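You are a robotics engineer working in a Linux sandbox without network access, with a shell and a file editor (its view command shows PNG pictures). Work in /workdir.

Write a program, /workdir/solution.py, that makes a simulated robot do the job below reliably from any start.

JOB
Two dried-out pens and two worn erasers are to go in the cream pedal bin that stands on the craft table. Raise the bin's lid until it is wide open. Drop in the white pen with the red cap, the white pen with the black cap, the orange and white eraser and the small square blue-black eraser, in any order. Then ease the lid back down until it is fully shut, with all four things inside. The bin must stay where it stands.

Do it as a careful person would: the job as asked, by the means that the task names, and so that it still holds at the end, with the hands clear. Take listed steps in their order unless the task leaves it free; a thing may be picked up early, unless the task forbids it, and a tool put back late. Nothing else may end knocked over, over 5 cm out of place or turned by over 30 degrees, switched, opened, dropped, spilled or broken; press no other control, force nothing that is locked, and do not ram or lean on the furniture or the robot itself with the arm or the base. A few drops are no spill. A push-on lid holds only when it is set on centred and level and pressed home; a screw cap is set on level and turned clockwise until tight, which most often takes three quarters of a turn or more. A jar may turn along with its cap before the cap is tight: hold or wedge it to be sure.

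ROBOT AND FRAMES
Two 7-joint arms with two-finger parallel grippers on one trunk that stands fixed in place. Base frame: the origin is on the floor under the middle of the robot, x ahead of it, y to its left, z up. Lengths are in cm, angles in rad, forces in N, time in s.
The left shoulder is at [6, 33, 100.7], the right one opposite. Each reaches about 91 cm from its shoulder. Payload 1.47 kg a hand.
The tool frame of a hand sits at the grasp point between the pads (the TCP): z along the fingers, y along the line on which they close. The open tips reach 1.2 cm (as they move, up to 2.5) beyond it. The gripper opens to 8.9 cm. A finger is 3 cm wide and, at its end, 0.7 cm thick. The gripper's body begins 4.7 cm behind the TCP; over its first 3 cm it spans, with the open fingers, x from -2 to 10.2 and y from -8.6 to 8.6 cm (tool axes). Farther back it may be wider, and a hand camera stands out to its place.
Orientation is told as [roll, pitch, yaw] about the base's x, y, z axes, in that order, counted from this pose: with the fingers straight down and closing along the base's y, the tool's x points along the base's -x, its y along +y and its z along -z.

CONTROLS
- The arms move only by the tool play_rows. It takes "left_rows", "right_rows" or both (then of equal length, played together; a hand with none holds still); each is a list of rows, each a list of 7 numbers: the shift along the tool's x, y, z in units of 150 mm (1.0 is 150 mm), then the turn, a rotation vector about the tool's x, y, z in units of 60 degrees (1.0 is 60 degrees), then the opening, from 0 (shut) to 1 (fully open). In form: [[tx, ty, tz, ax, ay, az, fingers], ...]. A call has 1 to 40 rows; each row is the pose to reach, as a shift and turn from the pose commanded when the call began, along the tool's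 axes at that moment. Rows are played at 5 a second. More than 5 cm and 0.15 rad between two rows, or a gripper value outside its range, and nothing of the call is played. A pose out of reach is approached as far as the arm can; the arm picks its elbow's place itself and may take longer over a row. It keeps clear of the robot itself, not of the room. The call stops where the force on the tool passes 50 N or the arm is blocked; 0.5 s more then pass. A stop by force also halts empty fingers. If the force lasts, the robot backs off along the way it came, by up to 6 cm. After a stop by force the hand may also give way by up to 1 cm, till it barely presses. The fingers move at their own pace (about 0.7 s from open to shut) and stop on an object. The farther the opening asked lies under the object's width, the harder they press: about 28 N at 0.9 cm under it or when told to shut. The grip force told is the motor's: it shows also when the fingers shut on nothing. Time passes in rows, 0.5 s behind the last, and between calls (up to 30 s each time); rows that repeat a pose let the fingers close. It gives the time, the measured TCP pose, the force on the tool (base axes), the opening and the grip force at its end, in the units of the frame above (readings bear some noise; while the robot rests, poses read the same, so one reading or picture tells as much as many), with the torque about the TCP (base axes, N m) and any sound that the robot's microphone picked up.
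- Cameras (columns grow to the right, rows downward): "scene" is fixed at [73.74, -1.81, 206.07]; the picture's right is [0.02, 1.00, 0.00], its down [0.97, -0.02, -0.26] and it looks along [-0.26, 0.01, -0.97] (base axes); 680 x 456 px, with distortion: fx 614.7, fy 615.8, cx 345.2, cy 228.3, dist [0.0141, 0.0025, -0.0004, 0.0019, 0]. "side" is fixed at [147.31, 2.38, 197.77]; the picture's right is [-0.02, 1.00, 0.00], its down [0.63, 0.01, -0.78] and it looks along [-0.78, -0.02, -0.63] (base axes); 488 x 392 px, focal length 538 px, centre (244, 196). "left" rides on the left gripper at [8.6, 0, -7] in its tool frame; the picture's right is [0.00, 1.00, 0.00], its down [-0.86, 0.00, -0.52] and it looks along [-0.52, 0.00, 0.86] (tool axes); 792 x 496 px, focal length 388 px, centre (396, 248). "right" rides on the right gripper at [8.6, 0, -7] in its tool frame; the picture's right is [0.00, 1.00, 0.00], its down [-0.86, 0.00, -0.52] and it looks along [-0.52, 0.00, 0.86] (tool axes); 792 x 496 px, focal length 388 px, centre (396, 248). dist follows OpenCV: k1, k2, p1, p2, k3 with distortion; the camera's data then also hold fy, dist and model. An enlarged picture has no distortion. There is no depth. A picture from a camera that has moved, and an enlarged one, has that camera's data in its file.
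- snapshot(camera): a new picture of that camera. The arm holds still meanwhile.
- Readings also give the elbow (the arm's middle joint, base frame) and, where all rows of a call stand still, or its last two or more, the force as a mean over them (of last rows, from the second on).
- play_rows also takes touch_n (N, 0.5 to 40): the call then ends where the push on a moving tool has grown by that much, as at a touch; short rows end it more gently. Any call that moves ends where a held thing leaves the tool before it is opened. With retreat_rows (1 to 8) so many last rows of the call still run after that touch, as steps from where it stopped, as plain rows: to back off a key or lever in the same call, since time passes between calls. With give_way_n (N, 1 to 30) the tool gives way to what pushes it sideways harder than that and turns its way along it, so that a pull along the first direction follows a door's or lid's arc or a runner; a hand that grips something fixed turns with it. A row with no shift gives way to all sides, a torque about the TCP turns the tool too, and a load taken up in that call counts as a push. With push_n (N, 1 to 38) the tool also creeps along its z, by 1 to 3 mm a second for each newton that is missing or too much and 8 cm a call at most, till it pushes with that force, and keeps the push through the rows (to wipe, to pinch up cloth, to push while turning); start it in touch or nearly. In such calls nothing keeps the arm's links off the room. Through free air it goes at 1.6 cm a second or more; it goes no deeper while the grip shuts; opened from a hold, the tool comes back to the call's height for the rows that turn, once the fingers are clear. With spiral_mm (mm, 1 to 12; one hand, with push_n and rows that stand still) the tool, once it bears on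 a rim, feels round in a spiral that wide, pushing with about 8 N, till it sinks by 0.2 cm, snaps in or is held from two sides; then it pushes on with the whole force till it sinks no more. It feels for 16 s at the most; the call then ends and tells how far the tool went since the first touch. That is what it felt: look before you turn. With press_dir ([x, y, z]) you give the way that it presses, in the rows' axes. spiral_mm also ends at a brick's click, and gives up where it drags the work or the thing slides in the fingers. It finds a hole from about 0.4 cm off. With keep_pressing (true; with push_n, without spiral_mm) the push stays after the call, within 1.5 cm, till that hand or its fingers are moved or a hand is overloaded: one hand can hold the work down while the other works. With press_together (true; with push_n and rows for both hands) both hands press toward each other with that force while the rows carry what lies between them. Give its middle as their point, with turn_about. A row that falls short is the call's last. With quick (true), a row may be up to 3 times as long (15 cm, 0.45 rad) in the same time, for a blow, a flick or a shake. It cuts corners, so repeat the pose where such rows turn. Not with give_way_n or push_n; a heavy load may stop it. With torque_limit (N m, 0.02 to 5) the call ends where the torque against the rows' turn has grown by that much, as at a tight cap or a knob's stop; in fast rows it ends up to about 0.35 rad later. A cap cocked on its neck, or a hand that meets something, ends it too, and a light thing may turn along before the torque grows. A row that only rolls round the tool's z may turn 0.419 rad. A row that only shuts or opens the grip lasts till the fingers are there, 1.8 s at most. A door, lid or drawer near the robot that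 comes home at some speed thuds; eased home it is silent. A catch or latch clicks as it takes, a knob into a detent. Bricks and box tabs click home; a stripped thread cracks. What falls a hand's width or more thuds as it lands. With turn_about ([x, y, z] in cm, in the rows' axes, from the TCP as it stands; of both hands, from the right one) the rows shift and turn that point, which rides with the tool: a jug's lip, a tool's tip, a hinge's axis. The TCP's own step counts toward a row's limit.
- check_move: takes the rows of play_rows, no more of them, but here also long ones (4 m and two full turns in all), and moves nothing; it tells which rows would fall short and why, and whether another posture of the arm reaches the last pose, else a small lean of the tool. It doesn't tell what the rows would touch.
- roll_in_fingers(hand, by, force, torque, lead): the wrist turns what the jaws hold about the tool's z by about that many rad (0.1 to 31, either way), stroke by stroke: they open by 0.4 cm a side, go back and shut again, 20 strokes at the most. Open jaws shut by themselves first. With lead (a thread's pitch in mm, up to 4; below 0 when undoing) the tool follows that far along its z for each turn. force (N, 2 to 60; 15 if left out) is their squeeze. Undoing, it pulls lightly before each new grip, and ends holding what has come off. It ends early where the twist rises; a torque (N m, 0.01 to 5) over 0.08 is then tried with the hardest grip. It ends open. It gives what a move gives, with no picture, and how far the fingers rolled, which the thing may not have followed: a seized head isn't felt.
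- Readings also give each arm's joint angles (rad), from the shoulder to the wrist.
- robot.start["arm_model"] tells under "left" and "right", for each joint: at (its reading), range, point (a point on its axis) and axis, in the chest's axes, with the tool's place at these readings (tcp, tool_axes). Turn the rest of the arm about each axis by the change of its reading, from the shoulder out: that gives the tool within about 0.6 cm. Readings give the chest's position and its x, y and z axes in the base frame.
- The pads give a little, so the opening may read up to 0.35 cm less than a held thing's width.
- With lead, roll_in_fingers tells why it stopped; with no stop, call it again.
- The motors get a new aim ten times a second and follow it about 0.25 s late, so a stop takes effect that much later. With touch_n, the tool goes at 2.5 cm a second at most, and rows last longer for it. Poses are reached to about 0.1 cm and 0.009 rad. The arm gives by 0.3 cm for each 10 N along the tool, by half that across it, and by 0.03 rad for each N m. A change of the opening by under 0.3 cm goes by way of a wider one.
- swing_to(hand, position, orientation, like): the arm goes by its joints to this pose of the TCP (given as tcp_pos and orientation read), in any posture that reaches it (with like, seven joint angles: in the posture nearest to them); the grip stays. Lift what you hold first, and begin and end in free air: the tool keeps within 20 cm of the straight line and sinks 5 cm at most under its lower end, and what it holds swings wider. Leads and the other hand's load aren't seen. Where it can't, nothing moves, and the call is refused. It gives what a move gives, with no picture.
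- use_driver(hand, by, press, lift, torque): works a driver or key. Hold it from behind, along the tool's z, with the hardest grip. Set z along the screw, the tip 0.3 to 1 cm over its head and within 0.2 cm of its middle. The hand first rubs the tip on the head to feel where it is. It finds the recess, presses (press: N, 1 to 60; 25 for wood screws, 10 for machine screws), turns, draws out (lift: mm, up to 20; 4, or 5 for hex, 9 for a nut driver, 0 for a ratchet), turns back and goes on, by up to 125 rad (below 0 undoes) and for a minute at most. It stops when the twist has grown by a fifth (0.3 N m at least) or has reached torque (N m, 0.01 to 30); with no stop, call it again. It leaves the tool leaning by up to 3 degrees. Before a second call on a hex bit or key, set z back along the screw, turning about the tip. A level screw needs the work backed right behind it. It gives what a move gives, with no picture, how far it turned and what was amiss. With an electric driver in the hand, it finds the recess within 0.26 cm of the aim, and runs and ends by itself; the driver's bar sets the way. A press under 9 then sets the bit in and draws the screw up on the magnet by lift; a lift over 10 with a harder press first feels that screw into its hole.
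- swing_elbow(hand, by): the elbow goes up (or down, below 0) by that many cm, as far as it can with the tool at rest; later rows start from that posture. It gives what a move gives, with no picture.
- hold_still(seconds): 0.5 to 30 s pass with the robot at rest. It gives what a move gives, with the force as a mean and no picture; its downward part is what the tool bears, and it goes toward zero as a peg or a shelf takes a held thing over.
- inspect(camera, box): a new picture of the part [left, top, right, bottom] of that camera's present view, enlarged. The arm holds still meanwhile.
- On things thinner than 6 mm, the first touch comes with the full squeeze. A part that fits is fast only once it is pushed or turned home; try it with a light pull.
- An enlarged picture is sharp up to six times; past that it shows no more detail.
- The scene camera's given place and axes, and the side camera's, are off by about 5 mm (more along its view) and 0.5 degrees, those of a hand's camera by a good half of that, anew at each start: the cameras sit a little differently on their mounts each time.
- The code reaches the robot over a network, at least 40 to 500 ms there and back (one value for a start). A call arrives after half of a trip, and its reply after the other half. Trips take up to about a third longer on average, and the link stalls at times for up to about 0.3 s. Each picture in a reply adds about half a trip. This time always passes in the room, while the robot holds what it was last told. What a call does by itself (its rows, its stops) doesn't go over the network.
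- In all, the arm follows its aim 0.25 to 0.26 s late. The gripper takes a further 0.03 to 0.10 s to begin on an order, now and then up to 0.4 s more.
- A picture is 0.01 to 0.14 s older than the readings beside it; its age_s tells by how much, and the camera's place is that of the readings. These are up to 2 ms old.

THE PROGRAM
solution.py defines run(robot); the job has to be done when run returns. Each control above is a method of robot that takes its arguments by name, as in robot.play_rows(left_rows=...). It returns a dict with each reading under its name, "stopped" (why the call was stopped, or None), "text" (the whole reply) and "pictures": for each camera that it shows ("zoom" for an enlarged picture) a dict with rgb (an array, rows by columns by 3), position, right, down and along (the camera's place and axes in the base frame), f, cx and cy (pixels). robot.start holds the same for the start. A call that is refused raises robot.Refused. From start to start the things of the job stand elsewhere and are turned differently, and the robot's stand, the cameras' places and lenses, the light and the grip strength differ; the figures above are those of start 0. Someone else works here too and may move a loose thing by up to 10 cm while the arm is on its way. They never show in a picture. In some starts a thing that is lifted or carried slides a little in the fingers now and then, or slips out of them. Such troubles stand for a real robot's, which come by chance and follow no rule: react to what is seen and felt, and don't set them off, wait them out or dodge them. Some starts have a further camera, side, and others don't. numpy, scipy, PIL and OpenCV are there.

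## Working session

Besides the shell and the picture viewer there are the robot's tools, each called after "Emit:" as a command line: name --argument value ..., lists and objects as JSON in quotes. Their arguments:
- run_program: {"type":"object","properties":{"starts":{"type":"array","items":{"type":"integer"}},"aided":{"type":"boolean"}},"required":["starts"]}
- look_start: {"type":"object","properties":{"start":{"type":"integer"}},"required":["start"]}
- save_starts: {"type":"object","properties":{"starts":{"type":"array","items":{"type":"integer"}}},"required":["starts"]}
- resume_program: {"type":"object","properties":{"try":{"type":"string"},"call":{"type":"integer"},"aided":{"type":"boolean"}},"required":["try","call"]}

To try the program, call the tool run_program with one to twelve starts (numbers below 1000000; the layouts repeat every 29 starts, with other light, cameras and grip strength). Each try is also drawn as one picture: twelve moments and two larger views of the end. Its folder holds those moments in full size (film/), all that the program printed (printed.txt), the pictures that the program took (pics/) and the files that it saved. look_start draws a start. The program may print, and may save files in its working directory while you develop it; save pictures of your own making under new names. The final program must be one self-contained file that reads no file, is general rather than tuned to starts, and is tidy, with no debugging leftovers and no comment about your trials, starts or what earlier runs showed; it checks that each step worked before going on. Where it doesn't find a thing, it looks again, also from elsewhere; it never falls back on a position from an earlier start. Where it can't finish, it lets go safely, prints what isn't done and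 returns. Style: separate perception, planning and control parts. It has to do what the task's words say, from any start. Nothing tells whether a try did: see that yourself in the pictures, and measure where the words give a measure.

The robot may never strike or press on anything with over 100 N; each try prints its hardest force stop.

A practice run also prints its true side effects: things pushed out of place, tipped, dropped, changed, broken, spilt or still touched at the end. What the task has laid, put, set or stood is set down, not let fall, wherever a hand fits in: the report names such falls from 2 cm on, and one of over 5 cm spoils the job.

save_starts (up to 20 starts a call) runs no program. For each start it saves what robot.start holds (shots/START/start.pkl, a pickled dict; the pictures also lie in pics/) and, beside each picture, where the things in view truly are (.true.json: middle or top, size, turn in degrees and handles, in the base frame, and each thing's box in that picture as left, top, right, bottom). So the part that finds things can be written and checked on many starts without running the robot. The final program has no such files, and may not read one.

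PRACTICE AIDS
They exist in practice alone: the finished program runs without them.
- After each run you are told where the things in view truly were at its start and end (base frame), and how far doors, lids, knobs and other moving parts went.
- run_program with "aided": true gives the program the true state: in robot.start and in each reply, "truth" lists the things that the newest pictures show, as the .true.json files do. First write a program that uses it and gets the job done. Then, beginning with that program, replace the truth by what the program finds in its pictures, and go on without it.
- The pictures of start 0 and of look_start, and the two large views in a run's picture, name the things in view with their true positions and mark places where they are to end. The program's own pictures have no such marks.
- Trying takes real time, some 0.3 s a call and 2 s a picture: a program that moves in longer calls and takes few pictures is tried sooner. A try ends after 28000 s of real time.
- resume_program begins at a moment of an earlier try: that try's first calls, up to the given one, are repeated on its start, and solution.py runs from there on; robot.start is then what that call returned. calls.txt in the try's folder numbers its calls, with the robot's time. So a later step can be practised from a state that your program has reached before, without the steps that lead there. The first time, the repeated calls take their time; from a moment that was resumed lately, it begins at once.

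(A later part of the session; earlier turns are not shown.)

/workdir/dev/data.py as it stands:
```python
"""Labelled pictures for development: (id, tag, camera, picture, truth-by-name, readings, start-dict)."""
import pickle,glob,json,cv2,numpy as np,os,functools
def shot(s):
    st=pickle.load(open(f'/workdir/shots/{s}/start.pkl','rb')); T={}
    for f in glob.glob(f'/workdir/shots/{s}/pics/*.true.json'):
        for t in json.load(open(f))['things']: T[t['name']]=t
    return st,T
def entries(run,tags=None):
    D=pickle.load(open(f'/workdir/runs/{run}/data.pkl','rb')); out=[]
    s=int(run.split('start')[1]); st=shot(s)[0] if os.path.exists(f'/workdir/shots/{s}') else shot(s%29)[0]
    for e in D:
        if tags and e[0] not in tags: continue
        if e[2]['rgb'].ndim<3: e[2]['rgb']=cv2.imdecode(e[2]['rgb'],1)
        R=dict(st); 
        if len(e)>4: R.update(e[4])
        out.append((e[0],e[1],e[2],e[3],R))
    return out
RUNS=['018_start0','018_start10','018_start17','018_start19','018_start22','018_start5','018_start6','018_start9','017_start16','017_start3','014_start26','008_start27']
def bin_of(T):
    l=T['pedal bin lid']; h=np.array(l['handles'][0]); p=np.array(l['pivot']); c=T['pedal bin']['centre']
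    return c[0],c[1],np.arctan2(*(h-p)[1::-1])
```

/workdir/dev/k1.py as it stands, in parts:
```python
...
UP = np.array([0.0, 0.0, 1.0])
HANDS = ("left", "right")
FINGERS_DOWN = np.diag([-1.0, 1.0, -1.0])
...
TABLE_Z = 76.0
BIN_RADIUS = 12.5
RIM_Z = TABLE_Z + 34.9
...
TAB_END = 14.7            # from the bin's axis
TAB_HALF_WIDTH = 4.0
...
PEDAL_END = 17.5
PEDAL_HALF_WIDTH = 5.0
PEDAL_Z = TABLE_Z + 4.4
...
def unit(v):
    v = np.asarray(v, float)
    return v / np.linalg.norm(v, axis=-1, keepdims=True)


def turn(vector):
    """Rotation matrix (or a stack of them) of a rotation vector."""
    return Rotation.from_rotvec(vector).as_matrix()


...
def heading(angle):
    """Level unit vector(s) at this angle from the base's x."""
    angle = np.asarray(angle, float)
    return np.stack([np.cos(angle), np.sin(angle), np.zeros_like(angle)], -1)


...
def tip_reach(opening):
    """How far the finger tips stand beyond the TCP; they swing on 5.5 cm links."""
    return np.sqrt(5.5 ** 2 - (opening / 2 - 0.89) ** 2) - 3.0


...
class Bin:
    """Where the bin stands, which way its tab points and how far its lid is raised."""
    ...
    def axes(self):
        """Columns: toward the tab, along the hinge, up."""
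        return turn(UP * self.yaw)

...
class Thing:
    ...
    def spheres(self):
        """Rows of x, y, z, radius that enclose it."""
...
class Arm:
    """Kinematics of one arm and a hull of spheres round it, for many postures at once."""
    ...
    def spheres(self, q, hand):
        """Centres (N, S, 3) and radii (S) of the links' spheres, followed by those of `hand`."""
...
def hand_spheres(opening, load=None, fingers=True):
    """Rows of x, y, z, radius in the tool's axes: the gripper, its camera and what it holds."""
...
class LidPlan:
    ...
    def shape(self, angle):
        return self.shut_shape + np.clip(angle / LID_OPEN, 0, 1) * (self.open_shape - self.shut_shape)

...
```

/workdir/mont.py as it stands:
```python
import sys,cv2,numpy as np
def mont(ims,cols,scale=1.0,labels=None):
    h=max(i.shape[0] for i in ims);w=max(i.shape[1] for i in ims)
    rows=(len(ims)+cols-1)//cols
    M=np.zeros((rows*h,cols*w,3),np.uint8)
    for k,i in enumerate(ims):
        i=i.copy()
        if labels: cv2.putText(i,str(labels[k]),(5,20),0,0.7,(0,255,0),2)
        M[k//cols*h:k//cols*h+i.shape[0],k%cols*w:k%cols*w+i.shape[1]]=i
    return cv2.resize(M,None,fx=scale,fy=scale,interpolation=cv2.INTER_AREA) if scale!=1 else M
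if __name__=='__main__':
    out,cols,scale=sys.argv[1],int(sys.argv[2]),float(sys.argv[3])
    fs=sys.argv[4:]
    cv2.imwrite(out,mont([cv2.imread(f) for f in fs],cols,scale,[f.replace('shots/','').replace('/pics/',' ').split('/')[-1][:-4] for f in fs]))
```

View /workdir/view/m_a.png

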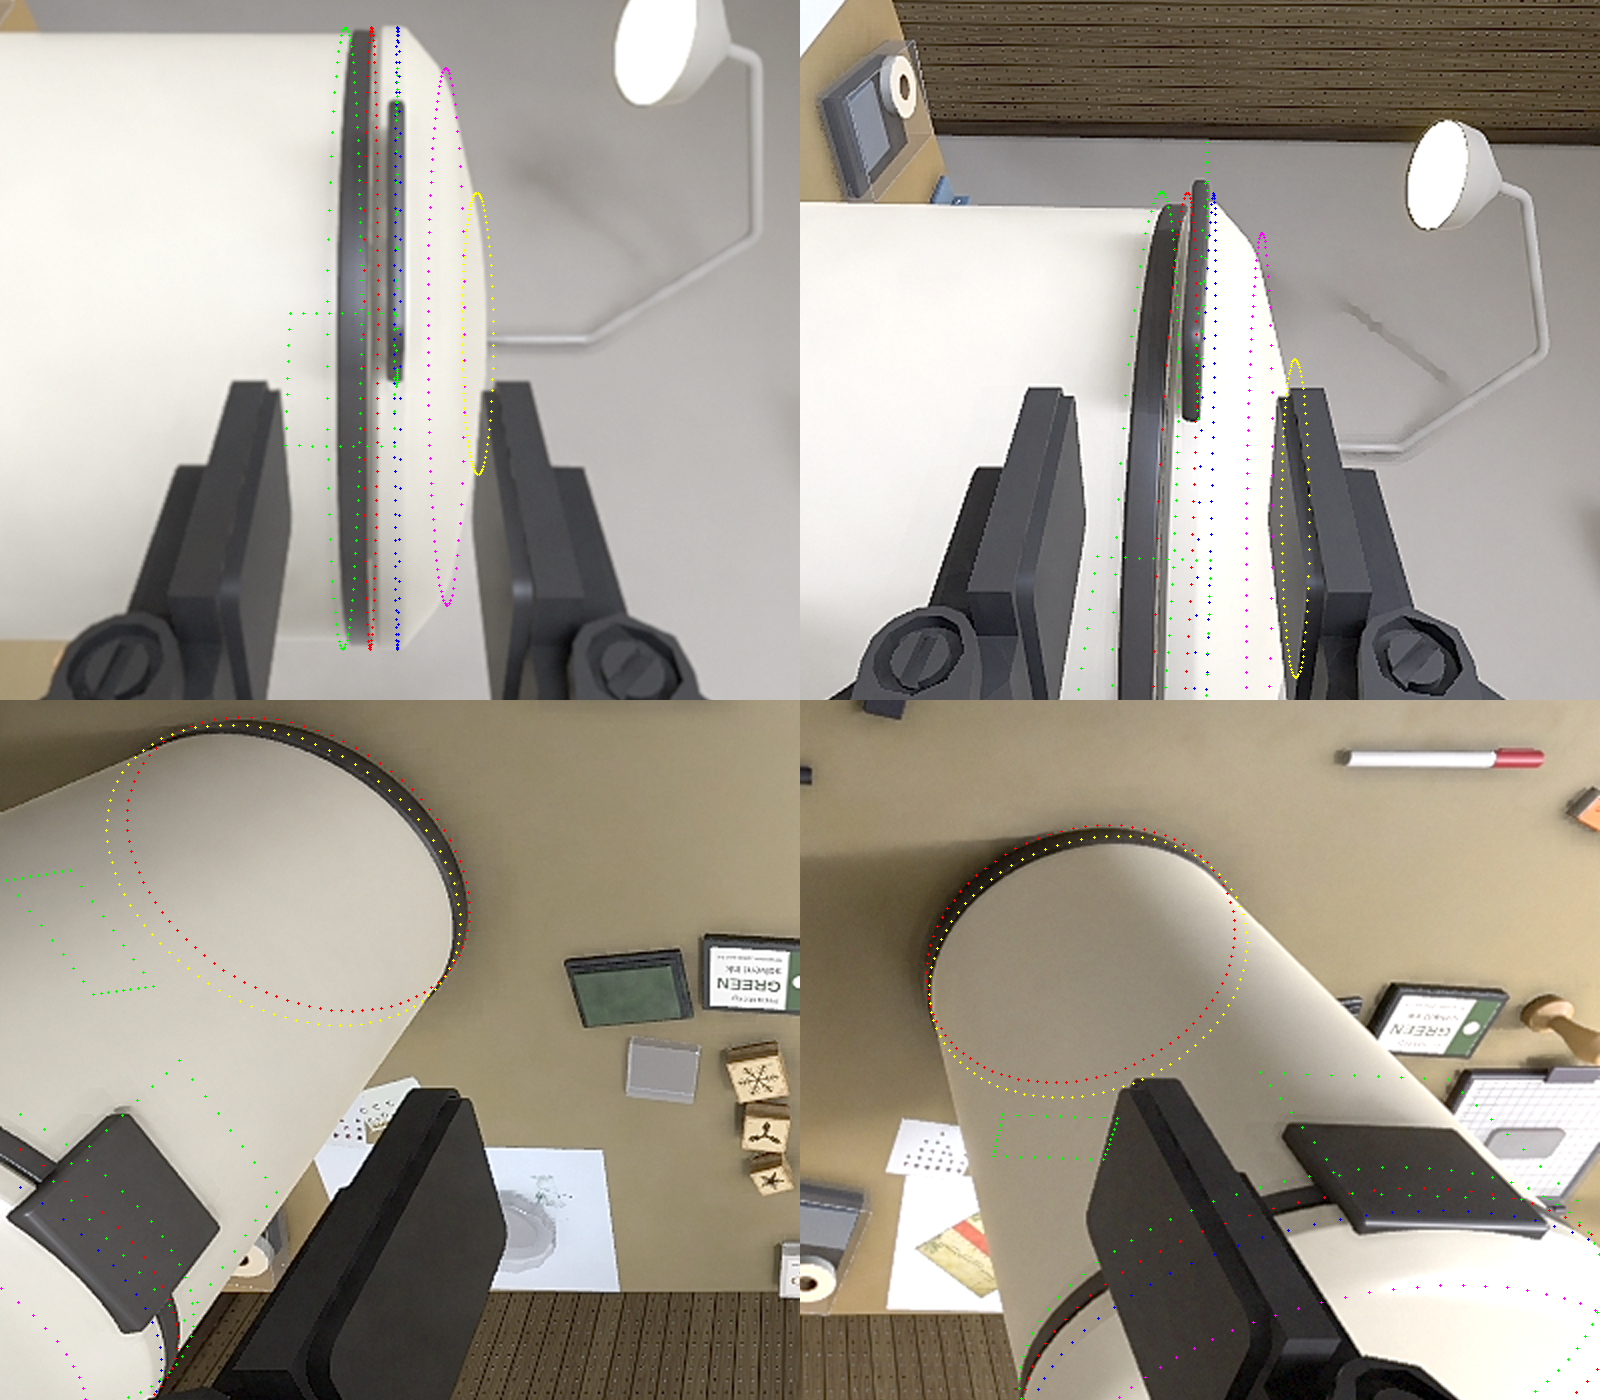

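```bash
cd /workdir && cat > src/b1_view.py <<'EOF'


# ======================================================================================
# Perception: pictures, and finding the bin and the things in them
# ======================================================================================

class View:
    """One picture and its camera. `robot` holds rows of x, y, z, radius that may block the sight."""

    def __init__(self, picture, robot):
        self.position = np.array(picture["position"], float)
        self.axes = np.column_stack([picture["right"], picture["down"], picture["along"]])
        self.focal = np.array([picture["f"], picture.get("fy", picture["f"])])
        self.centre = np.array([picture["cx"], picture["cy"]]) - 0.5
        self.distortion = picture.get("dist", np.zeros(5))
        self.colour = np.log(picture["rgb"].astype(np.float32) + 4.0)
        self.open = self._past(robot)

    def _past(self, spheres):
        """One where a pixel's line of sight passes all the spheres, else zero."""
        height, width = self.colour.shape[:2]
        pixels = np.stack(np.meshgrid(np.arange(1.5, width, 4), np.arange(1.5, height, 4)), -1)
        sights = unit(np.dstack([(pixels - self.centre) / self.focal, np.ones(pixels.shape[:2])]))
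        centres = (spheres[:, :3] - self.position) @ self.axes
        tangents = (centres ** 2).sum(1) - spheres[:, 3] ** 2
        blocked = (sights @ centres[tangents > 0].T > np.sqrt(tangents[tangents > 0])).any(-1)
        return cv2.resize((~blocked).astype(np.float32), (width, height))

    def project(self, points):
        """Pixels (column, row) of the points; far outside for points that the camera doesn't face."""
        local = (points - self.position) @ self.axes
        x, y = (local[..., i] / np.maximum(local[..., 2], 1e-3) for i in (0, 1))
        k1, k2, p1, p2, k3 = self.distortion
        square = x * x + y * y
        swell = 1 + square * (k1 + square * (k2 + square * k3))
        lens = np.stack([x * swell + 2 * p1 * x * y + p2 * (square + 2 * x * x),
                         y * swell + 2 * p2 * x * y + p1 * (square + 2 * y * y)], -1)
        return np.where((square < 4.0)[..., None], lens * self.focal + self.centre, -1e3)

    def scale(self, point):
        """Pixels to the cm at this point."""
        return self.focal[0] / np.linalg.norm(point - self.position)

    def open_past(self, bodies):
        """Like `open`, but also zero on these convex bodies, each given by its corners."""
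        mask = self.open.copy()
        for corners in bodies:
            local = (corners - self.position) @ self.axes
            if (local[:, 2] > 0).any():
                pixels = local[:, :2] / np.maximum(local[:, 2:], 0.5) * self.focal + self.centre
                cv2.fillConvexPoly(mask, cv2.convexHull(pixels.round().astype(np.int32)), 0.0)
        return mask

    def slopes(self, blur):
        """The colours' change to the right and downward over about `blur` pixels."""
        smooth = cv2.GaussianBlur(self.colour, (0, 0), blur)
        gain = 2.5 * np.hypot(blur, 0.8) / 8
        return [cv2.Sobel(smooth, -1, dx, 1 - dx, scale=gain) for dx in (1, 0)]


def read(image, pixels):
    """The image's values at these pixels; zero outside it."""
    flat = pixels.reshape(-1, 2).astype(np.float32)
    padded = np.resize(flat, (len(flat) // 1000 + 1, 1000, 2))
    values = cv2.remap(image, padded, None, cv2.INTER_LINEAR).reshape(-1, *image.shape[2:])
    return values[:len(flat)].reshape(pixels.shape[:-1] + image.shape[2:])


def grid(xs, ys, z):
    """Points (len(xs), len(ys), 3) on a level plane."""
    return np.stack(np.meshgrid(xs, ys, [z], indexing="ij"), -1)[:, :, 0]
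EOF
cat > src/b2_bin.py <<'EOF'


# ---- The bin ---------------------------------------------------------------------------
# It is found by its edges: the lid's outline, the dark bands at its rim and foot, and the dark
# tab, pedal and hinge plate, which tell how it is turned.

LID_PROFILE = np.array([(12.5, -0.3), (12.5, 0.7), (11.0, 2.2), (6.0, 3.7), (0.0, 4.2)])   # radius, height over the hinge
DARK_BAND_EDGES = ((12.35, TABLE_Z, -1), (12.3, TABLE_Z + 3.0, 1),
                   (12.4, RIM_Z - 1.4, -1), (12.45, RIM_Z - 0.4, 1))                  # radius, height, light side
ROUND = heading(np.linspace(0, 2 * np.pi, 48, endpoint=False))
BIN_SEARCH = grid(np.arange(30.0, 95.0), np.arange(-55.0, 56.0), 0.0).reshape(-1, 3)


def edge_fit(view, slopes, points, along, outward, dark_inside):
    """How well the picture has edges at these points that run as they should: -1 to 1, 0 if unseen."""
    pixels = view.project(points)
    run = unit(view.project(points + 0.1 * along) - pixels + 1e-9)
    across = run[..., ::-1] * [1, -1]
    right, down = (read(slope, pixels) for slope in slopes)
    over, beside = (right * way[..., :1] + down * way[..., 1:] for way in (across, run))
    if dark_inside:
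        side = np.sign(((view.project(points + 0.1 * outward) - pixels) * across).sum(-1))
        over, beside = side * over.mean(-1), beside.mean(-1)
        fit = over * np.abs(over) / (np.hypot(over, beside) + 1e-6) / (np.hypot(over, beside) + 0.5)
    else:
        over, beside = (over ** 2).mean(-1), (beside ** 2).mean(-1)
        fit = (over - beside) / (np.sqrt(over + beside) + 1e-6) / (np.sqrt(over + beside) + 0.25)
    return fit * read(view.open, pixels)


def round_edges_fit(view, slopes, places, lid_shut=True):
    """For each place (N, 3) of the bin's axis: how well its round edges fit the picture."""
    total, along = np.zeros(len(places)), np.cross(UP, ROUND)

    def add(points, shown, outward, weight=1.0):
        place, azimuth = np.nonzero(shown)
        if len(place):
            fit = edge_fit(view, slopes, points[shown], along[azimuth], outward, outward is not None)
            total[:] += weight * np.bincount(place, fit, len(places))

    for radius, height, light_side in DARK_BAND_EDGES[:4 if lid_shut else 3]:
        points = places[:, None] + radius * ROUND + height * UP
        add(points, (unit(view.position - points) * ROUND).sum(-1) > 0.15, light_side * UP)
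    for before, (radius, height), after in zip(LID_PROFILE, LID_PROFILE[1:], LID_PROFILE[2:]) if lid_shut else ():
        points = places[:, None] + radius * ROUND + (RIM_Z + height) * UP
        facing = [((view.position - points) * (rise * ROUND - spread * UP)).sum(-1) > 0
                  for spread, rise in ((radius, height) - before, after - (radius, height))]
        add(points, facing[0] != facing[1], None)
    return total / len(ROUND)


def behind_bin(view, bin_, points, top):
    """Whether the bin's body, up to this height, hides the points."""
    start, way = (points - bin_.foot)[..., :2], (view.position - points)[..., :2]
    last = np.clip((top - points[..., 2]) / np.maximum(view.position[2] - points[..., 2], 1e-3), 0, 1)
    share = np.clip(-(start * way).sum(-1) / (way ** 2).sum(-1), 0, last)
    return np.linalg.norm(start + share[..., None] * way, axis=-1) < BIN_RADIUS - 0.1


def plate_outline(root, tip, half_width):
    """Points, run and outward directions along the sides and the end of a plate, in the bin's axes."""
    root, tip, across = np.array(root), np.array(tip), np.array([0.0, 1.0, 0.0])
    reach, rows = unit(tip - root), []
    for side, share in product((-1, 1), np.linspace(0.1, 0.8, 5)):
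        rows.append((root + share * (tip - root) + side * half_width * across, reach, side * across))
    for share in np.linspace(-0.8, 0.8, 6):
        rows.append((tip + share * half_width * across, across, reach))
    return np.array(rows).transpose(1, 0, 2)


TAB = ((12.0, 0.0, RIM_Z + 0.4), (TAB_END, 0.0, RIM_Z + 0.4), TAB_HALF_WIDTH)
PEDAL = ((12.5, 0.0, PEDAL_Z), (PEDAL_END, 0.0, PEDAL_Z), PEDAL_HALF_WIDTH)
HINGE_PLATE = ((-12.8, 0.0, RIM_Z + 0.7), (-12.8, 0.0, RIM_Z - 3.4), 3.5)


def fittings_fit(view, slopes, bin_, yaws):
    """For each yaw: how well the tab, the pedal and the hinge plate fit the picture."""
    spins, total = turn(UP * yaws[:, None]).transpose(0, 2, 1), 0.0
    for plate, face in ((TAB, UP), (PEDAL, UP), (HINGE_PLATE, np.array([-1.0, 0.0, 0.0]))):
        points, along, outward = (part @ spins for part in plate_outline(*plate))
        points = points + [bin_.x, bin_.y, 0.0]
        shown = ~behind_bin(view, bin_, points, RIM_Z + 1.0)
        shown &= np.abs((unit(view.position - points) * (face @ spins)[:, None]).sum(-1)) > 0.15
        total = total + (edge_fit(view, slopes, points, along, outward, True) * shown).mean(1)
    return total


def spot_bin(views):
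    """Where the shut bin roughly stands, and how well that fits."""
    slopes = [view.slopes(0.45 * view.scale(np.array([55.0, 0.0, RIM_Z - 15]))) for view in views]
    fit = sum(round_edges_fit(view, slope, BIN_SEARCH) for view, slope in zip(views, slopes))
    return Bin(*BIN_SEARCH[fit.argmax(), :2], 0.0), fit


def fit_place(view, bin_, reach=2.0):
    """The bin's place by one picture, and how well it fits."""
    place = np.array([bin_.x, bin_.y, 0.0])
    for step, count in ((reach / 8, 8), (0.06, 5)):
        slopes = view.slopes(max(0.8, 0.7 * step * view.scale(bin_.hinge)))
        steps = step * np.arange(-count, count + 1)
        places = place + grid(steps, steps, 0.0).reshape(-1, 3)
        fit = round_edges_fit(view, slopes, places, bin_.lid == 0)
        place = places[fit.argmax()]
    return replace(bin_, x=place[0], y=place[1]), fit.max()
EOF
cat > dev/lib.py <<'EOF'
import sys,os; sys.path.insert(0,'/workdir/dev'); sys.path.insert(0,'/workdir')
import glob
exec(''.join(open(f).read() for f in sorted(glob.glob('/workdir/src/[a-e]*.py'))))
from data import *
from mont import mont
def robot_spheres(R):
    rows=[]
    for h in HANDS:
        C,r=Arm(R,h).spheres(np.array(R[h+'_joint angles']),hand_spheres(R[h+'_gripper_width'])); rows.append(np.c_[C[0],r])
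    return np.vstack(rows)
def mkview(p,R): return View(p,robot_spheres(R))
def wrap(a,p=2*np.pi): return (a+p/2)%p-p/2
EOF
cat > dev/t_b1.py <<'EOF'
from lib import *
import time
for s in range(int(sys.argv[1]),int(sys.argv[2])):
    st,T=shot(s); t=time.time(); V={c:mkview(p,st) for c,p in st['pictures'].items()}; x,y,yaw=bin_of(T)
    b,fit=spot_bin([v for c,v in V.items() if c!='side']); far=np.hypot(*(BIN_SEARCH[:,:2]-[b.x,b.y]).T)>5
    out=[]; Y=np.radians(np.arange(0,360,1.)); tot=0
    for c,v in V.items():
        if c=='side': continue
        b2,f=fit_place(v,b); fy=fittings_fit(v,v.slopes(1.2),b2,Y); tot=tot+fy
        out.append('%s %4.1f %4.1f (%.2f) %4.0f (%.2f)'%(c[0],b2.x-x,b2.y-y,f,np.degrees(wrap(Y[fy.argmax()]-yaw)),fy.max()))
    k=tot.argmax(); 
    print('%2d %4.1f %4.1f %.2f/%.2f |'%(s,b.x-x,b.y-y,fit.max(),fit[far].max()),' | '.join(out),'| yaw %4.0f %.2f/%.2f'%(np.degrees(wrap(Y[k]-yaw)),tot.max(),tot[np.abs(wrap(Y-Y[k]))>.4].max()),'%.1fs'%(time.time()-t))
EOF
cd dev && (python3 t_b1.py 0 20 > /tmp/o1 & python3 t_b1.py 20 40 > /tmp/o2; wait; cat /tmp/o1 /tmp/o2)
```

```text
 0  0.3 -0.3 1.13/0.26 | s  1.2 -0.4 (0.60)   -2 (0.46) | r  0.5  0.5 (0.43)    2 (0.28) | l  0.1  0.1 (0.44)  126 (0.18) | yaw   -2 0.73/0.27 2.1s
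 1 -0.8  0.8 1.13/0.40 | s -0.5 -0.0 (0.52)    1 (0.44) | r  0.1 -0.1 (0.47)    4 (0.57) | l -0.2  0.7 (0.54)    3 (0.08) | yaw    4 0.88/0.42 1.1s
 2  0.3 -0.2 1.16/0.26 | s -0.5 -1.0 (0.69)   -1 (0.78) | r -0.3 -0.3 (0.44) -129 (0.21) | l  0.5  0.1 (0.43)   -4 (0.23) | yaw   -0 0.90/0.29 2.0s
 3  0.2  1.1 1.16/0.32 | s -0.3  0.8 (0.66)   -1 (0.29) | r  0.1  0.2 (0.34)   51 (0.22) | l -0.8  0.4 (0.34)    2 (0.23) | yaw   -1 0.43/0.36 2.6s
 4 -0.1  0.4 0.87/0.40 | s  0.8  0.7 (0.38)   -1 (0.39) | r -0.4 -0.2 (0.37)   -1 (0.24) | l  0.3 -0.0 (0.45)    4 (0.33) | yaw   -1 0.75/0.53 1.2s
 5 -0.3  0.2 0.92/0.28 | s -1.1 -0.1 (0.26)    3 (0.36) | r  0.0 -0.2 (0.29)    2 (0.20) | l  0.3  0.1 (0.39)   -5 (0.24) | yaw    0 0.51/0.22 2.7s
 6  0.2 -0.3 1.23/0.39 | s  0.4 -0.5 (0.49)   -1 (0.31) | r -0.2  0.0 (0.36)   -0 (0.29) | l  0.1 -0.1 (0.45)    3 (0.61) | yaw    3 0.86/0.24 1.6s
 7  0.6  0.4 1.08/0.33 | s -0.3 -0.2 (0.48)   -0 (0.61) | r  0.4  0.8 (0.47) -130 (0.24) | l  0.2 -0.2 (0.45)  134 (0.23) | yaw   -0 0.71/0.25 1.7s
 8  0.2 -0.9 1.18/0.41 | s  0.3 -1.2 (0.47)   -2 (0.42) | r -0.0 -0.4 (0.38)    3 (0.48) | l  0.3 -0.2 (0.47)  101 (0.19) | yaw    3 0.86/0.36 2.2s
 9 -0.8 -0.4 0.89/0.36 | s -0.7 -0.4 (0.45)   -2 (0.57) | r -0.2 -0.4 (0.35)   -2 (0.41) | l -0.6  0.2 (0.37)    2 (0.40) | yaw   -2 1.19/0.31 2.2s
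10  0.2  0.4 1.37/0.30 | s  0.2  1.0 (0.58)    0 (0.76) | r  0.2 -0.2 (0.38)  -34 (0.20) | l -0.1  0.5 (0.37)    2 (0.29) | yaw    0 1.00/0.20 1.2s
11  0.2  0.4 1.14/0.36 | s -0.8  0.7 (0.32)   -0 (0.51) | r  0.3  0.2 (0.55)   -1 (0.31) | l -0.3  0.0 (0.39)    2 (0.23) | yaw   -1 0.89/0.25 2.1s
12  0.6  0.0 1.11/0.43 | s  0.4 -1.2 (0.49)    1 (0.30) | r  0.1 -0.0 (0.30)  -28 (0.25) | l -0.3  0.1 (0.46) -128 (0.13) | yaw   -1 0.44/0.31 2.7s
13  0.2  0.0 1.36/0.36 | s  0.1  0.4 (0.64)    1 (0.42) | r -0.2 -0.3 (0.40)   -5 (0.23) | l -0.1  0.1 (0.43)    2 (0.36) | yaw    2 0.73/0.38 2.1s
14 -0.1  0.4 1.37/0.32 | s -0.3  0.5 (0.55)    3 (0.34) | r -0.1  0.3 (0.40)    4 (0.51) | l -0.2 -0.3 (0.45)   98 (0.13) | yaw    4 0.81/0.22 2.2s
15  0.3  0.6 1.43/0.22 | s  0.7  0.7 (0.56)    1 (0.68) | r  0.2 -0.1 (0.44) -127 (0.31) | l  0.2  0.4 (0.45)   -3 (0.20) | yaw    1 0.83/0.39 2.3s
16  0.0  0.0 1.24/0.27 | s  0.2 -0.5 (0.48)   -2 (0.67) | r  0.0 -0.2 (0.35) -128 (0.14) | l -0.1  0.6 (0.45)  -71 (0.06) | yaw    3 0.60/0.24 1.9s
17  0.0  0.0 0.88/0.33 | s -0.6 -0.6 (0.57)   -1 (0.30) | r  0.5  0.2 (0.31)    1 (0.18) | l -0.8  0.4 (0.32)  -57 (0.10) | yaw    1 0.42/0.23 2.2s
18  0.6 -0.2 1.00/0.38 | s  0.5 -1.0 (0.48)    1 (0.27) | r  0.1  0.5 (0.34)   -7 (0.22) | l  0.0  0.0 (0.44)    5 (0.33) | yaw   -1 0.58/0.29 1.6s
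19 -0.3 -0.1 1.25/0.34 | s  0.0 -0.3 (0.37) -177 (0.36) | r  0.4 -0.3 (0.46)   -4 (0.19) | l -0.2  0.2 (0.46)    2 (0.41) | yaw    2 0.53/0.50 2.1s
20  0.0 -0.1 1.57/0.28 | s -0.3  0.0 (0.60)    2 (0.31) | r  0.1  0.2 (0.47) -127 (0.25) | l  0.0 -0.1 (0.47)  -10 (0.26) | yaw -131 0.61/0.47 2.0s
21  0.1  0.3 1.33/0.35 | s  0.0  0.8 (0.63)    1 (0.34) | r  0.5 -0.1 (0.43)   -5 (0.24) | l -0.4  0.1 (0.37)    2 (0.34) | yaw    2 0.66/0.27 2.3s
22 -0.6  0.2 0.96/0.31 | s -0.4 -0.4 (0.58)    2 (0.28) | r  0.6 -0.2 (0.44)   -3 (0.53) | l -0.0  0.1 (0.42)    2 (0.43) | yaw    2 0.96/0.20 1.7s
23  0.1  0.2 1.41/0.40 | s  0.5  0.1 (0.70)   -1 (0.74) | r -0.0  0.0 (0.36)   -1 (0.19) | l  0.2  0.0 (0.55)    5 (0.19) | yaw   -1 0.99/0.45 1.8s
24  0.2  0.2 1.21/0.35 | s  0.0  0.8 (0.41)   -1 (0.26) | r  0.3 -0.0 (0.46)   -6 (0.33) | l -0.1  0.3 (0.31)    1 (0.40) | yaw    1 0.58/0.34 2.3s
25  0.2 -0.2 0.99/0.36 | s  0.2 -0.4 (0.41)    0 (0.63) | r  0.7  0.2 (0.48)   -2 (0.48) | l  0.3  0.6 (0.41)    4 (0.51) | yaw   -1 1.28/0.37 1.3s
26  0.0  0.0 1.23/0.30 | s -0.5  0.7 (0.68)    0 (0.81) | r -0.1 -0.1 (0.46)    3 (0.48) | l  0.4 -0.2 (0.47)    0 (0.30) | yaw    0 1.29/0.30 2.6s
27  0.1  0.2 0.98/0.25 | s -0.0 -0.0 (0.55)   -2 (0.76) | r -0.0  0.7 (0.39)  -40 (0.30) | l -0.3 -0.4 (0.38) -123 (0.11) | yaw   -2 0.95/0.46 2.2s
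28  0.1 -0.6 1.12/0.29 | s  0.1 -1.1 (0.55)    1 (0.39) | r -0.3 -0.6 (0.45) -124 (0.27) | l -0.3  0.3 (0.45)   -1 (0.27) | yaw   -1 0.68/0.27 2.1s
29  0.3 -0.3 1.20/0.28 | s  0.4  0.3 (0.47)    1 (0.42) | r -0.6  0.0 (0.42)    4 (0.30) | l  0.1 -0.2 (0.45)    1 (0.19) | yaw    1 0.78/0.37 2.6s
30  0.2 -0.2 1.42/0.35 | s -0.5 -0.3 (0.49)    1 (0.54) | r -0.1 -0.1 (0.56)    5 (0.59) | l  0.5  0.4 (0.48)    3 (0.06) | yaw    5 0.86/0.22 3.0s
31  0.3 -0.2 0.95/0.37 | s -0.3  0.6 (0.67)   -0 (1.20) | r -0.1 -0.5 (0.44) -129 (0.17) | l  0.1 -0.1 (0.44)   -4 (0.24) | yaw   -0 1.34/0.32 2.2s
32  0.2  1.1 0.97/0.38 | s  0.0  0.1 (0.39)    1 (0.52) | r  0.1  0.1 (0.33)   52 (0.19) | l  0.1  0.7 (0.43)  -41 (0.23) | yaw    2 0.61/0.27 1.6s
33 -0.1  0.4 1.05/0.40 | s -0.7 -0.7 (0.44)    0 (0.44) | r -0.3  0.6 (0.30)   -1 (0.30) | l -0.2  0.0 (0.42)    3 (0.36) | yaw   -1 0.86/0.44 2.4s
34 -0.3  0.2 1.04/0.34 | s -0.5  0.3 (0.29)    1 (0.61) | r  0.2  0.1 (0.49)    1 (0.35) | l  0.1  0.1 (0.39)    2 (0.19) | yaw    1 1.10/0.26 1.3s
35  0.2 -0.3 1.25/0.43 | s  1.0 -0.4 (0.66)   -0 (0.66) | r  0.1 -0.1 (0.48)   -1 (0.33) | l -0.2 -0.3 (0.41)    2 (0.34) | yaw    2 0.99/0.42 2.2s
36 -0.4  0.4 1.38/0.40 | s  0.1 -0.5 (0.39)   -1 (0.72) | r  0.0 -0.1 (0.54) -134 (0.22) | l -0.1  0.4 (0.48)   15 (0.15) | yaw   -1 0.79/0.24 1.6s
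37  0.2  0.1 1.18/0.38 | s  1.0 -0.3 (0.52)    1 (0.38) | r -0.2  0.5 (0.41)    4 (0.45) | l  0.5 -0.0 (0.40)  104 (0.25) | yaw    4 0.74/0.34 2.0s
38 -0.8  0.6 0.76/0.32 | s -1.6  0.0 (0.42)   -3 (0.69) | r -0.4  0.3 (0.27)    7 (0.37) | l -0.3  0.1 (0.43)    2 (0.41) | yaw   -2 1.18/0.40 2.3s
39  0.2  0.4 0.97/0.32 | s  0.1  0.4 (0.43)    2 (0.68) | r  0.3 -0.0 (0.51)  -35 (0.22) | l -0.4  0.1 (0.43)  -21 (0.14) | yaw    2 0.83/0.26 1.4s
```

```bash
cd /workdir/dev && cat > t_b2.py <<'EOF'
from lib import *
items=[]
for s in range(40):
    st,T=shot(s)
    for c in('left','right','scene'): items.append((mkview(st['pictures'][c],st),T))
for r in RUNS:
    for e in entries(r,['tab']): items.append((mkview(e[2],e[4]),e[3]))
I=[]
for v,T in items:
    b=Bin(*bin_of(T)); b2,f=fit_place(v,b,1.6); I.append((v,v.slopes(1.0),b,b2))
def edge(name,mk,vals,face=None,use=1):
    out=[]
    for val in vals:
        tot=0
        for v,sl,b0,b2 in I:
            b=b2 if use else b0
            P,A,O=(np.array(x,float)@b.axes.T for x in mk(val)); P=P+[b.x,b.y,0]
            sh=~behind_bin(v,b,P,RIM_Z+1)
            tot+=(edge_fit(v,sl,P,A,O,True)*sh).mean()
        out.append(tot)
    print(name,' '.join('%.1f:%.0f'%(a,b) for a,b in zip(vals,out)))
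t=np.linspace(-1,1,7); X,Y,Z=np.eye(3); rep=lambda v:np.tile(v,(7,1))
end=lambda x,w,z,o:(np.c_[t*0+x,t*w,t*0+z],rep(Y),rep(o))
def sides(a,b,w):
    P=np.array(a)+(t[:,None]+1)/2*(np.array(b)-a); d=unit(np.array(b)-a)
    return np.r_[P+w*Y,P-w*Y],np.r_[rep(d),rep(d)],np.r_[rep(Y),rep(-Y)]
edge('tab end',lambda x:end(x,2.8,RIM_Z+.4,X),np.arange(14.0,15.5,.15))
edge('tab z',lambda z:end(14.6,2.8,z,X),np.arange(110.4,112.2,.2))
edge('tab w',lambda w:sides((12.3,0,RIM_Z+.4),(13.8,0,RIM_Z+.4),w),np.arange(3.4,4.7,.1))
edge('pedal end',lambda x:end(x,3,80.4,X),np.arange(15.5,19,.3))
edge('pedal z',lambda z:end(17.3,3,z,X),np.arange(77,83,.5))
edge('pedal w',lambda w:sides((13,0,80),(16.3,0,80),w),np.arange(3.4,5.7,.2))
edge('hinge low',lambda z:end(-12.8,2.8,z,-Z),np.arange(105.5,109,.3))
edge('hinge top',lambda z:end(-12.5,2.8,z,Z),np.arange(110.5,113,.2))
edge('hinge w',lambda w:sides((-12.7,0,107.8),(-12.7,0,111.3),w),np.arange(2.8,4.4,.15))
edge('hinge x',lambda x:sides((-x,0,107.8),(-x,0,111.3),3.5),np.arange(12,13.6,.15))
ims=[]
for v,_ in items[:3]+items[-5:]:
    im=(np.exp(v.colour)-4).clip(0,255); im[...,0]+=80*(1-v.open); ims.append(im.clip(0,255).astype(np.uint8)[:,:,::-1])
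cv2.imwrite('../view/m_a.png',mont(ims,4,.6))
EOF
python3 t_b2.py
```

```text
tab end 14.0:8 14.2:12 14.3:17 14.5:21 14.6:22 14.8:18 14.9:11 15.1:5 15.2:3 15.4:1
tab z 110.4:18 110.6:19 110.8:21 111.0:22 111.2:22 111.4:21 111.6:19 111.8:17 112.0:16
tab w 3.4:14 3.5:18 3.6:21 3.7:23 3.8:22 3.9:19 4.0:14 4.1:9 4.2:6 4.3:3 4.4:2 4.5:2 4.6:1 4.7:1
pedal end 15.5:1 15.8:1 16.1:1 16.4:1 16.7:2 17.0:4 17.3:10 17.6:18 17.9:17 18.2:9 18.5:7 18.8:6
pedal z 77.0:10 77.5:11 78.0:13 78.5:15 79.0:16 79.5:11 80.0:9 80.5:11 81.0:12 81.5:13 82.0:12 82.5:11
pedal w 3.4:0 3.6:0 3.8:1 4.0:1 4.2:-0 4.4:0 4.6:6 4.8:10 5.0:11 5.2:9 5.4:6 5.6:6
hinge low 105.5:-1 105.8:-1 106.1:-1 106.4:-1 106.7:-0 107.0:2 107.3:7 107.6:10 107.9:5 108.2:1 108.5:1 108.8:1
hinge top 110.5:-3 110.7:-3 110.9:-3 111.1:-2 111.3:-1 111.5:1 111.7:3 111.9:6 112.1:11 112.3:11 112.5:10 112.7:11 112.9:10
hinge w 2.8:1 2.9:2 3.1:3 3.2:4 3.4:4 3.5:3 3.7:2 3.8:1 4.0:0 4.1:1 4.3:2
hinge x 12.0:5 12.2:6 12.3:6 12.5:5 12.6:4 12.8:4 12.9:3 13.1:3 13.2:2 13.4:1 13.5:1
```

View /workdir/view/m_a.png

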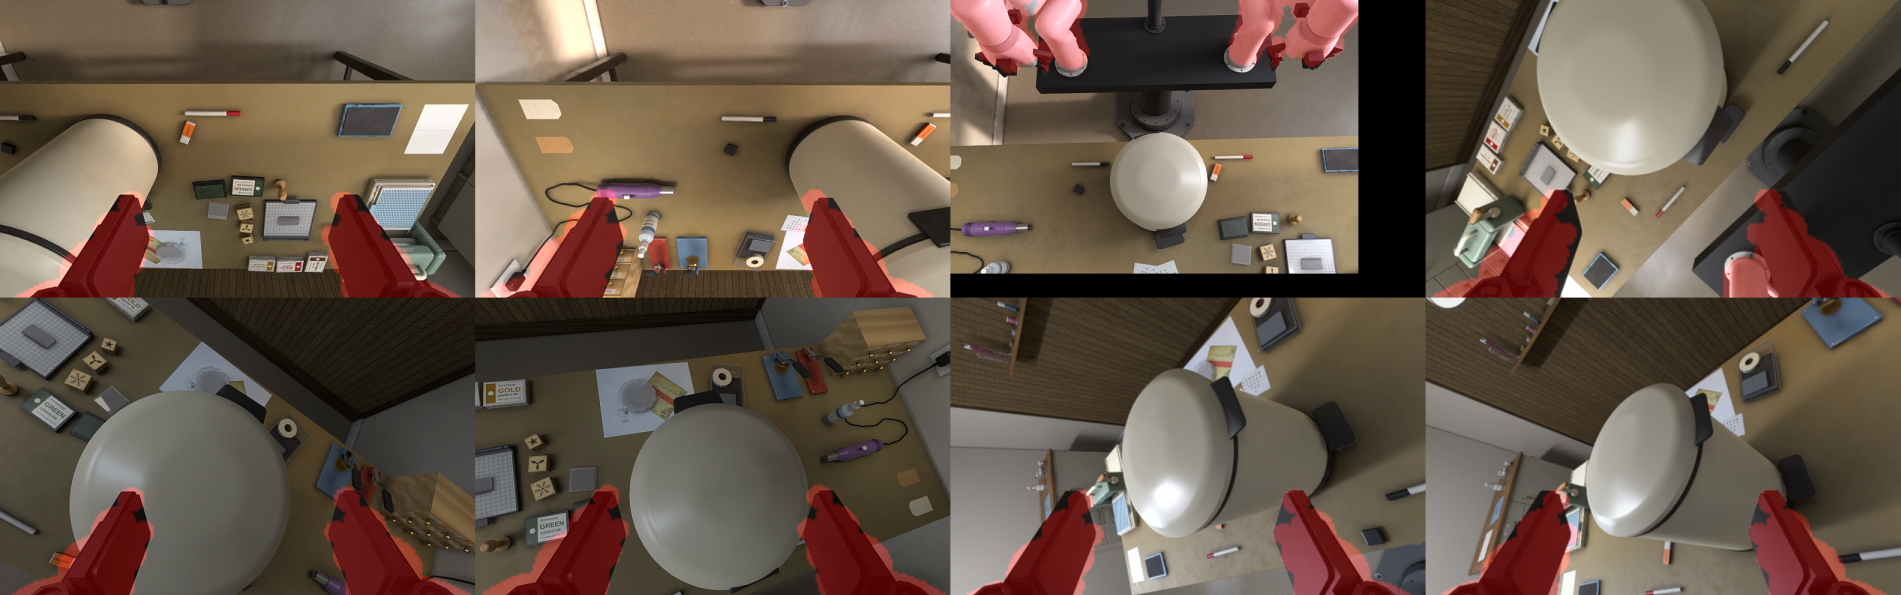

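```bash
cd /workdir && python3 - <<'EOF'
import re
s=open('src/b2_bin.py').read()
s=s.replace('''TAB = ((12.0, 0.0, RIM_Z + 0.4), (TAB_END, 0.0, RIM_Z + 0.4), TAB_HALF_WIDTH)
PEDAL = ((12.5, 0.0, PEDAL_Z), (PEDAL_END, 0.0, PEDAL_Z), PEDAL_HALF_WIDTH)
HINGE_PLATE = ((-12.8, 0.0, RIM_Z + 0.7), (-12.8, 0.0, RIM_Z - 3.4), 3.5)''','''TAB = ((12.0, 0.0, RIM_Z + 0.25), (14.55, 0.0, RIM_Z + 0.25), 3.75)       # root, tip, half width
PEDAL = ((12.5, 0.0, PEDAL_Z), (17.7, 0.0, PEDAL_Z), PEDAL_HALF_WIDTH)
HINGE_PLATE = ((-12.5, 0.0, RIM_Z + 1.2), (-12.7, 0.0, RIM_Z - 3.3), 3.3)''')
open('src/b2_bin.py','w').write(s)
s=open('src/b1_view.py').read()
s=s.replace("spheres[:, 3] ** 2","(spheres[:, 3] + 0.4) ** 2")
open('src/b1_view.py','w').write(s)
EOF
cd dev; cat > t_b3.py <<'EOF'
from lib import *
Y=np.radians(np.arange(0,360,.5))
for s in range(int(sys.argv[1]),int(sys.argv[2])):
    st,T=shot(s); V={c:mkview(p,st) for c,p in st['pictures'].items()}; x,y,yaw=bin_of(T); tot=0; b=Bin(round(x),round(y),0); o=''
    for c,v in V.items():
        b2,f=fit_place(v,b); fy=fittings_fit(v,v.slopes(1.2),b2,Y)
        if c!='side': tot=tot+fy
        else: o='side %4.0f %.2f %.2f'%(np.degrees(wrap(Y[fy.argmax()]-yaw)),fy.max(),f)
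    k=tot.argmax(); print('%2d yaw %4.0f %.2f/%.2f'%(s,np.degrees(wrap(Y[k]-yaw)),tot.max(),tot[np.abs(wrap(Y-Y[k]))>.4].max()),o,end=' | ' if s%2==0 else '\n')
if sys.argv[1]=='0':
  for r in RUNS:
    o=[]
    for e in entries(r,['tab']):
        v=mkview(e[2],e[4]); x,y,yaw=bin_of(e[3]); b2,f=fit_place(v,Bin(round(x),round(y),0)); fy=fittings_fit(v,v.slopes(1.2),b2,Y); k=fy.argmax()
        o.append('%5.2f %5.2f (%.2f) %5.1f %.2f/%.2f'%(b2.x-x,b2.y-y,f,np.degrees(wrap(Y[k]-yaw)),fy.max(),fy[np.abs(wrap(Y-Y[k]))>.4].max()))
    print(r,' | '.join(o))
EOF
(python3 t_b3.py 0 16 > /tmp/o1 & python3 t_b3.py 16 40 > /tmp/o2; wait; cat /tmp/o2 /tmp/o1)
```

```text
16 yaw    2 0.96/0.21 side    0 0.67 1.16 | 17 yaw    1 0.62/0.20 side   -0 0.65 1.04
18 yaw   -1 0.75/0.39 side    3 0.42 1.50 | 19 yaw -178 0.53/0.33 side   -2 0.80 1.38
20 yaw   -1 0.70/0.53 side    8 0.78 1.27 | 21 yaw    1 0.79/0.25 side    0 0.59 1.12
22 yaw   -0 0.82/0.19 side    1 0.59 1.08 | 23 yaw   -1 1.06/0.46 side   -5 0.19 1.23
24 yaw    0 0.86/0.29 side   -1 0.44 1.07 | 25 yaw   -1 1.37/0.30 side    2 0.39 1.22
26 yaw    0 1.44/0.22 side   -1 0.90 1.21 | 27 yaw   -1 1.13/0.39 side    0 1.05 1.28
28 yaw    0 0.66/0.29 side   -3 0.42 1.16 | 29 yaw    0 0.75/0.34 side   -1 0.36 1.14
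30 yaw    0 0.65/0.15 side -116 0.44 1.16 | 31 yaw   -0 1.43/0.37 side   -3 0.23 1.00
32 yaw    2 1.02/0.25 side -179 0.37 1.16 | 33 yaw   -1 0.70/0.55 side    3 0.39 1.02
34 yaw   -1 1.32/0.24 side   -7 0.26 0.97 | 35 yaw   -1 1.00/0.42 side   -0 0.85 0.84
36 yaw   -1 0.93/0.27 side   -0 0.38 0.76 | 37 yaw    1 0.88/0.33 side   -1 0.59 0.93
38 yaw   -0 1.24/0.33 side    1 0.87 1.12 | 39 yaw    1 0.91/0.29 side -112 0.23 1.30
 0 yaw   -0 0.72/0.25 side   -2 0.30 1.17 |  1 yaw    1 0.87/0.25 side   -2 0.69 1.28
 2 yaw   -1 1.03/0.26 side   -3 0.35 1.12 |  3 yaw   -1 0.71/0.36 side  179 0.46 1.13
 4 yaw   -0 0.79/0.50 side    2 0.33 0.95 |  5 yaw    1 0.86/0.30 side  177 0.44 1.21
 6 yaw   -0 1.01/0.20 side   -2 0.44 0.74 |  7 yaw   -0 0.70/0.20 side   -1 0.86 0.87
 8 yaw    1 0.91/0.37 side  -33 0.26 1.27 |  9 yaw   -1 1.10/0.27 side    3 0.30 1.03
10 yaw    1 0.71/0.24 side   -0 0.78 0.94 | 11 yaw   -0 1.17/0.28 side  -11 0.32 0.98
12 yaw   -1 0.72/0.24 side    3 0.73 1.08 | 13 yaw    1 0.64/0.42 side   -2 0.43 1.10
14 yaw   -0 0.95/0.23 side   -1 0.47 0.94 | 15 yaw    1 0.77/0.36 side   -0 0.76 0.91
018_start0 -0.26  0.00 (0.32)  -0.5 0.51/0.16 | -0.39  0.08 (0.29)  -2.0 0.67/0.13
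018_start10 -0.05  0.02 (0.41)   0.2 0.38/0.14 | -0.05 -0.16 (0.36)   0.2 0.48/0.14
018_start17  0.43  0.24 (0.36)   3.0 0.39/0.09 | -0.07  0.06 (0.28)   0.5 0.41/0.14
018_start19 -0.49  0.27 (0.44)  -0.1 0.25/0.14 | -0.60  0.03 (0.22)  -1.1 0.48/0.23
018_start22 -0.23  0.07 (0.61)   0.5 0.35/0.14 |  0.09 -0.36 (0.55)  -0.5 0.40/0.17
018_start5  0.20  0.14 (0.37)   0.7 0.66/0.15 | -0.17 -0.11 (0.31)   1.2 0.33/0.13
018_start6 -0.17 -0.05 (0.43)   0.8 0.75/0.13 | -0.05 -0.05 (0.44)   0.3 0.46/0.16
018_start9  0.38 -0.21 (0.25)  -0.7 0.61/0.22
017_start16 -0.31  0.19 (0.30)   4.5 0.36/0.09 |  0.12  0.13 (0.31)   0.0 0.44/0.16
017_start3 -0.43 -0.27 (0.38)  -0.5 0.50/0.10 | -0.30 -0.40 (0.35)  -1.0 0.30/0.14
014_start26 -0.19  0.12 (0.30)  -0.8 0.40/0.18 | -0.25  0.18 (0.42)  -0.8 0.43/0.13
008_start27  0.23  0.63 (0.49) -161.0 0.24/0.15 |  0.29  0.63 (0.48)   1.0 0.21/0.11
```

```bash
cd /workdir/dev; cat > t_c1.py <<'EOF'
from lib import *
acc=0;ims=[]
for s in range(40):
    st,T=shot(s)
    for c in HANDS: acc=acc+np.log(st['pictures'][c]['rgb']+4.)/80
p=st['pictures']['left']; v=mkview(p,st); 
pos=np.array(st['left_tcp_pos']); ax=Rotation.from_euler('xyz',st['left_orientation']).as_matrix()@FINGERS_DOWN
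print((v.position-pos)@ax, ax.T@v.axes, st['left_gripper_width'],tip_reach(8.87))
for im in (np.exp(acc),shot(5)[0]['pictures']['left']['rgb']*1.):
    im=(np.clip(im/160,0,1)**.6*255).astype(np.uint8)[:,:,::-1]; k=4; im=cv2.resize(im,None,fx=k,fy=k,interpolation=cv2.INTER_CUBIC)
    for sd in(-1,1):
      for x,y,z in product((-1.5,1.5),(4.435,5.135),(1.2,0,-1,-2)):
        u=(v.project(pos+ax@[x,sd*y,z])+.5)*k; cv2.circle(im,(int(u[0]),int(u[1])),3,(0,255,0) if y<5 else (0,0,255),-1)
    ims+= [im[1200:,200:1100],im[1200:,-1100:-200]]
cv2.imwrite('../view/m_a.png',mont(ims,2))
EOF
python3 t_c1.py
```

```text
[ 8.7        -0.01697999 -6.97998651] [[ 7.00000000e-04 -8.55200000e-01 -5.18200000e-01]
 [ 9.99999500e-01  1.81799736e-04  1.15519971e-03]
 [-9.99999833e-04 -5.18200441e-01  8.55199272e-01]] 8.9 1.2051129592437828
```

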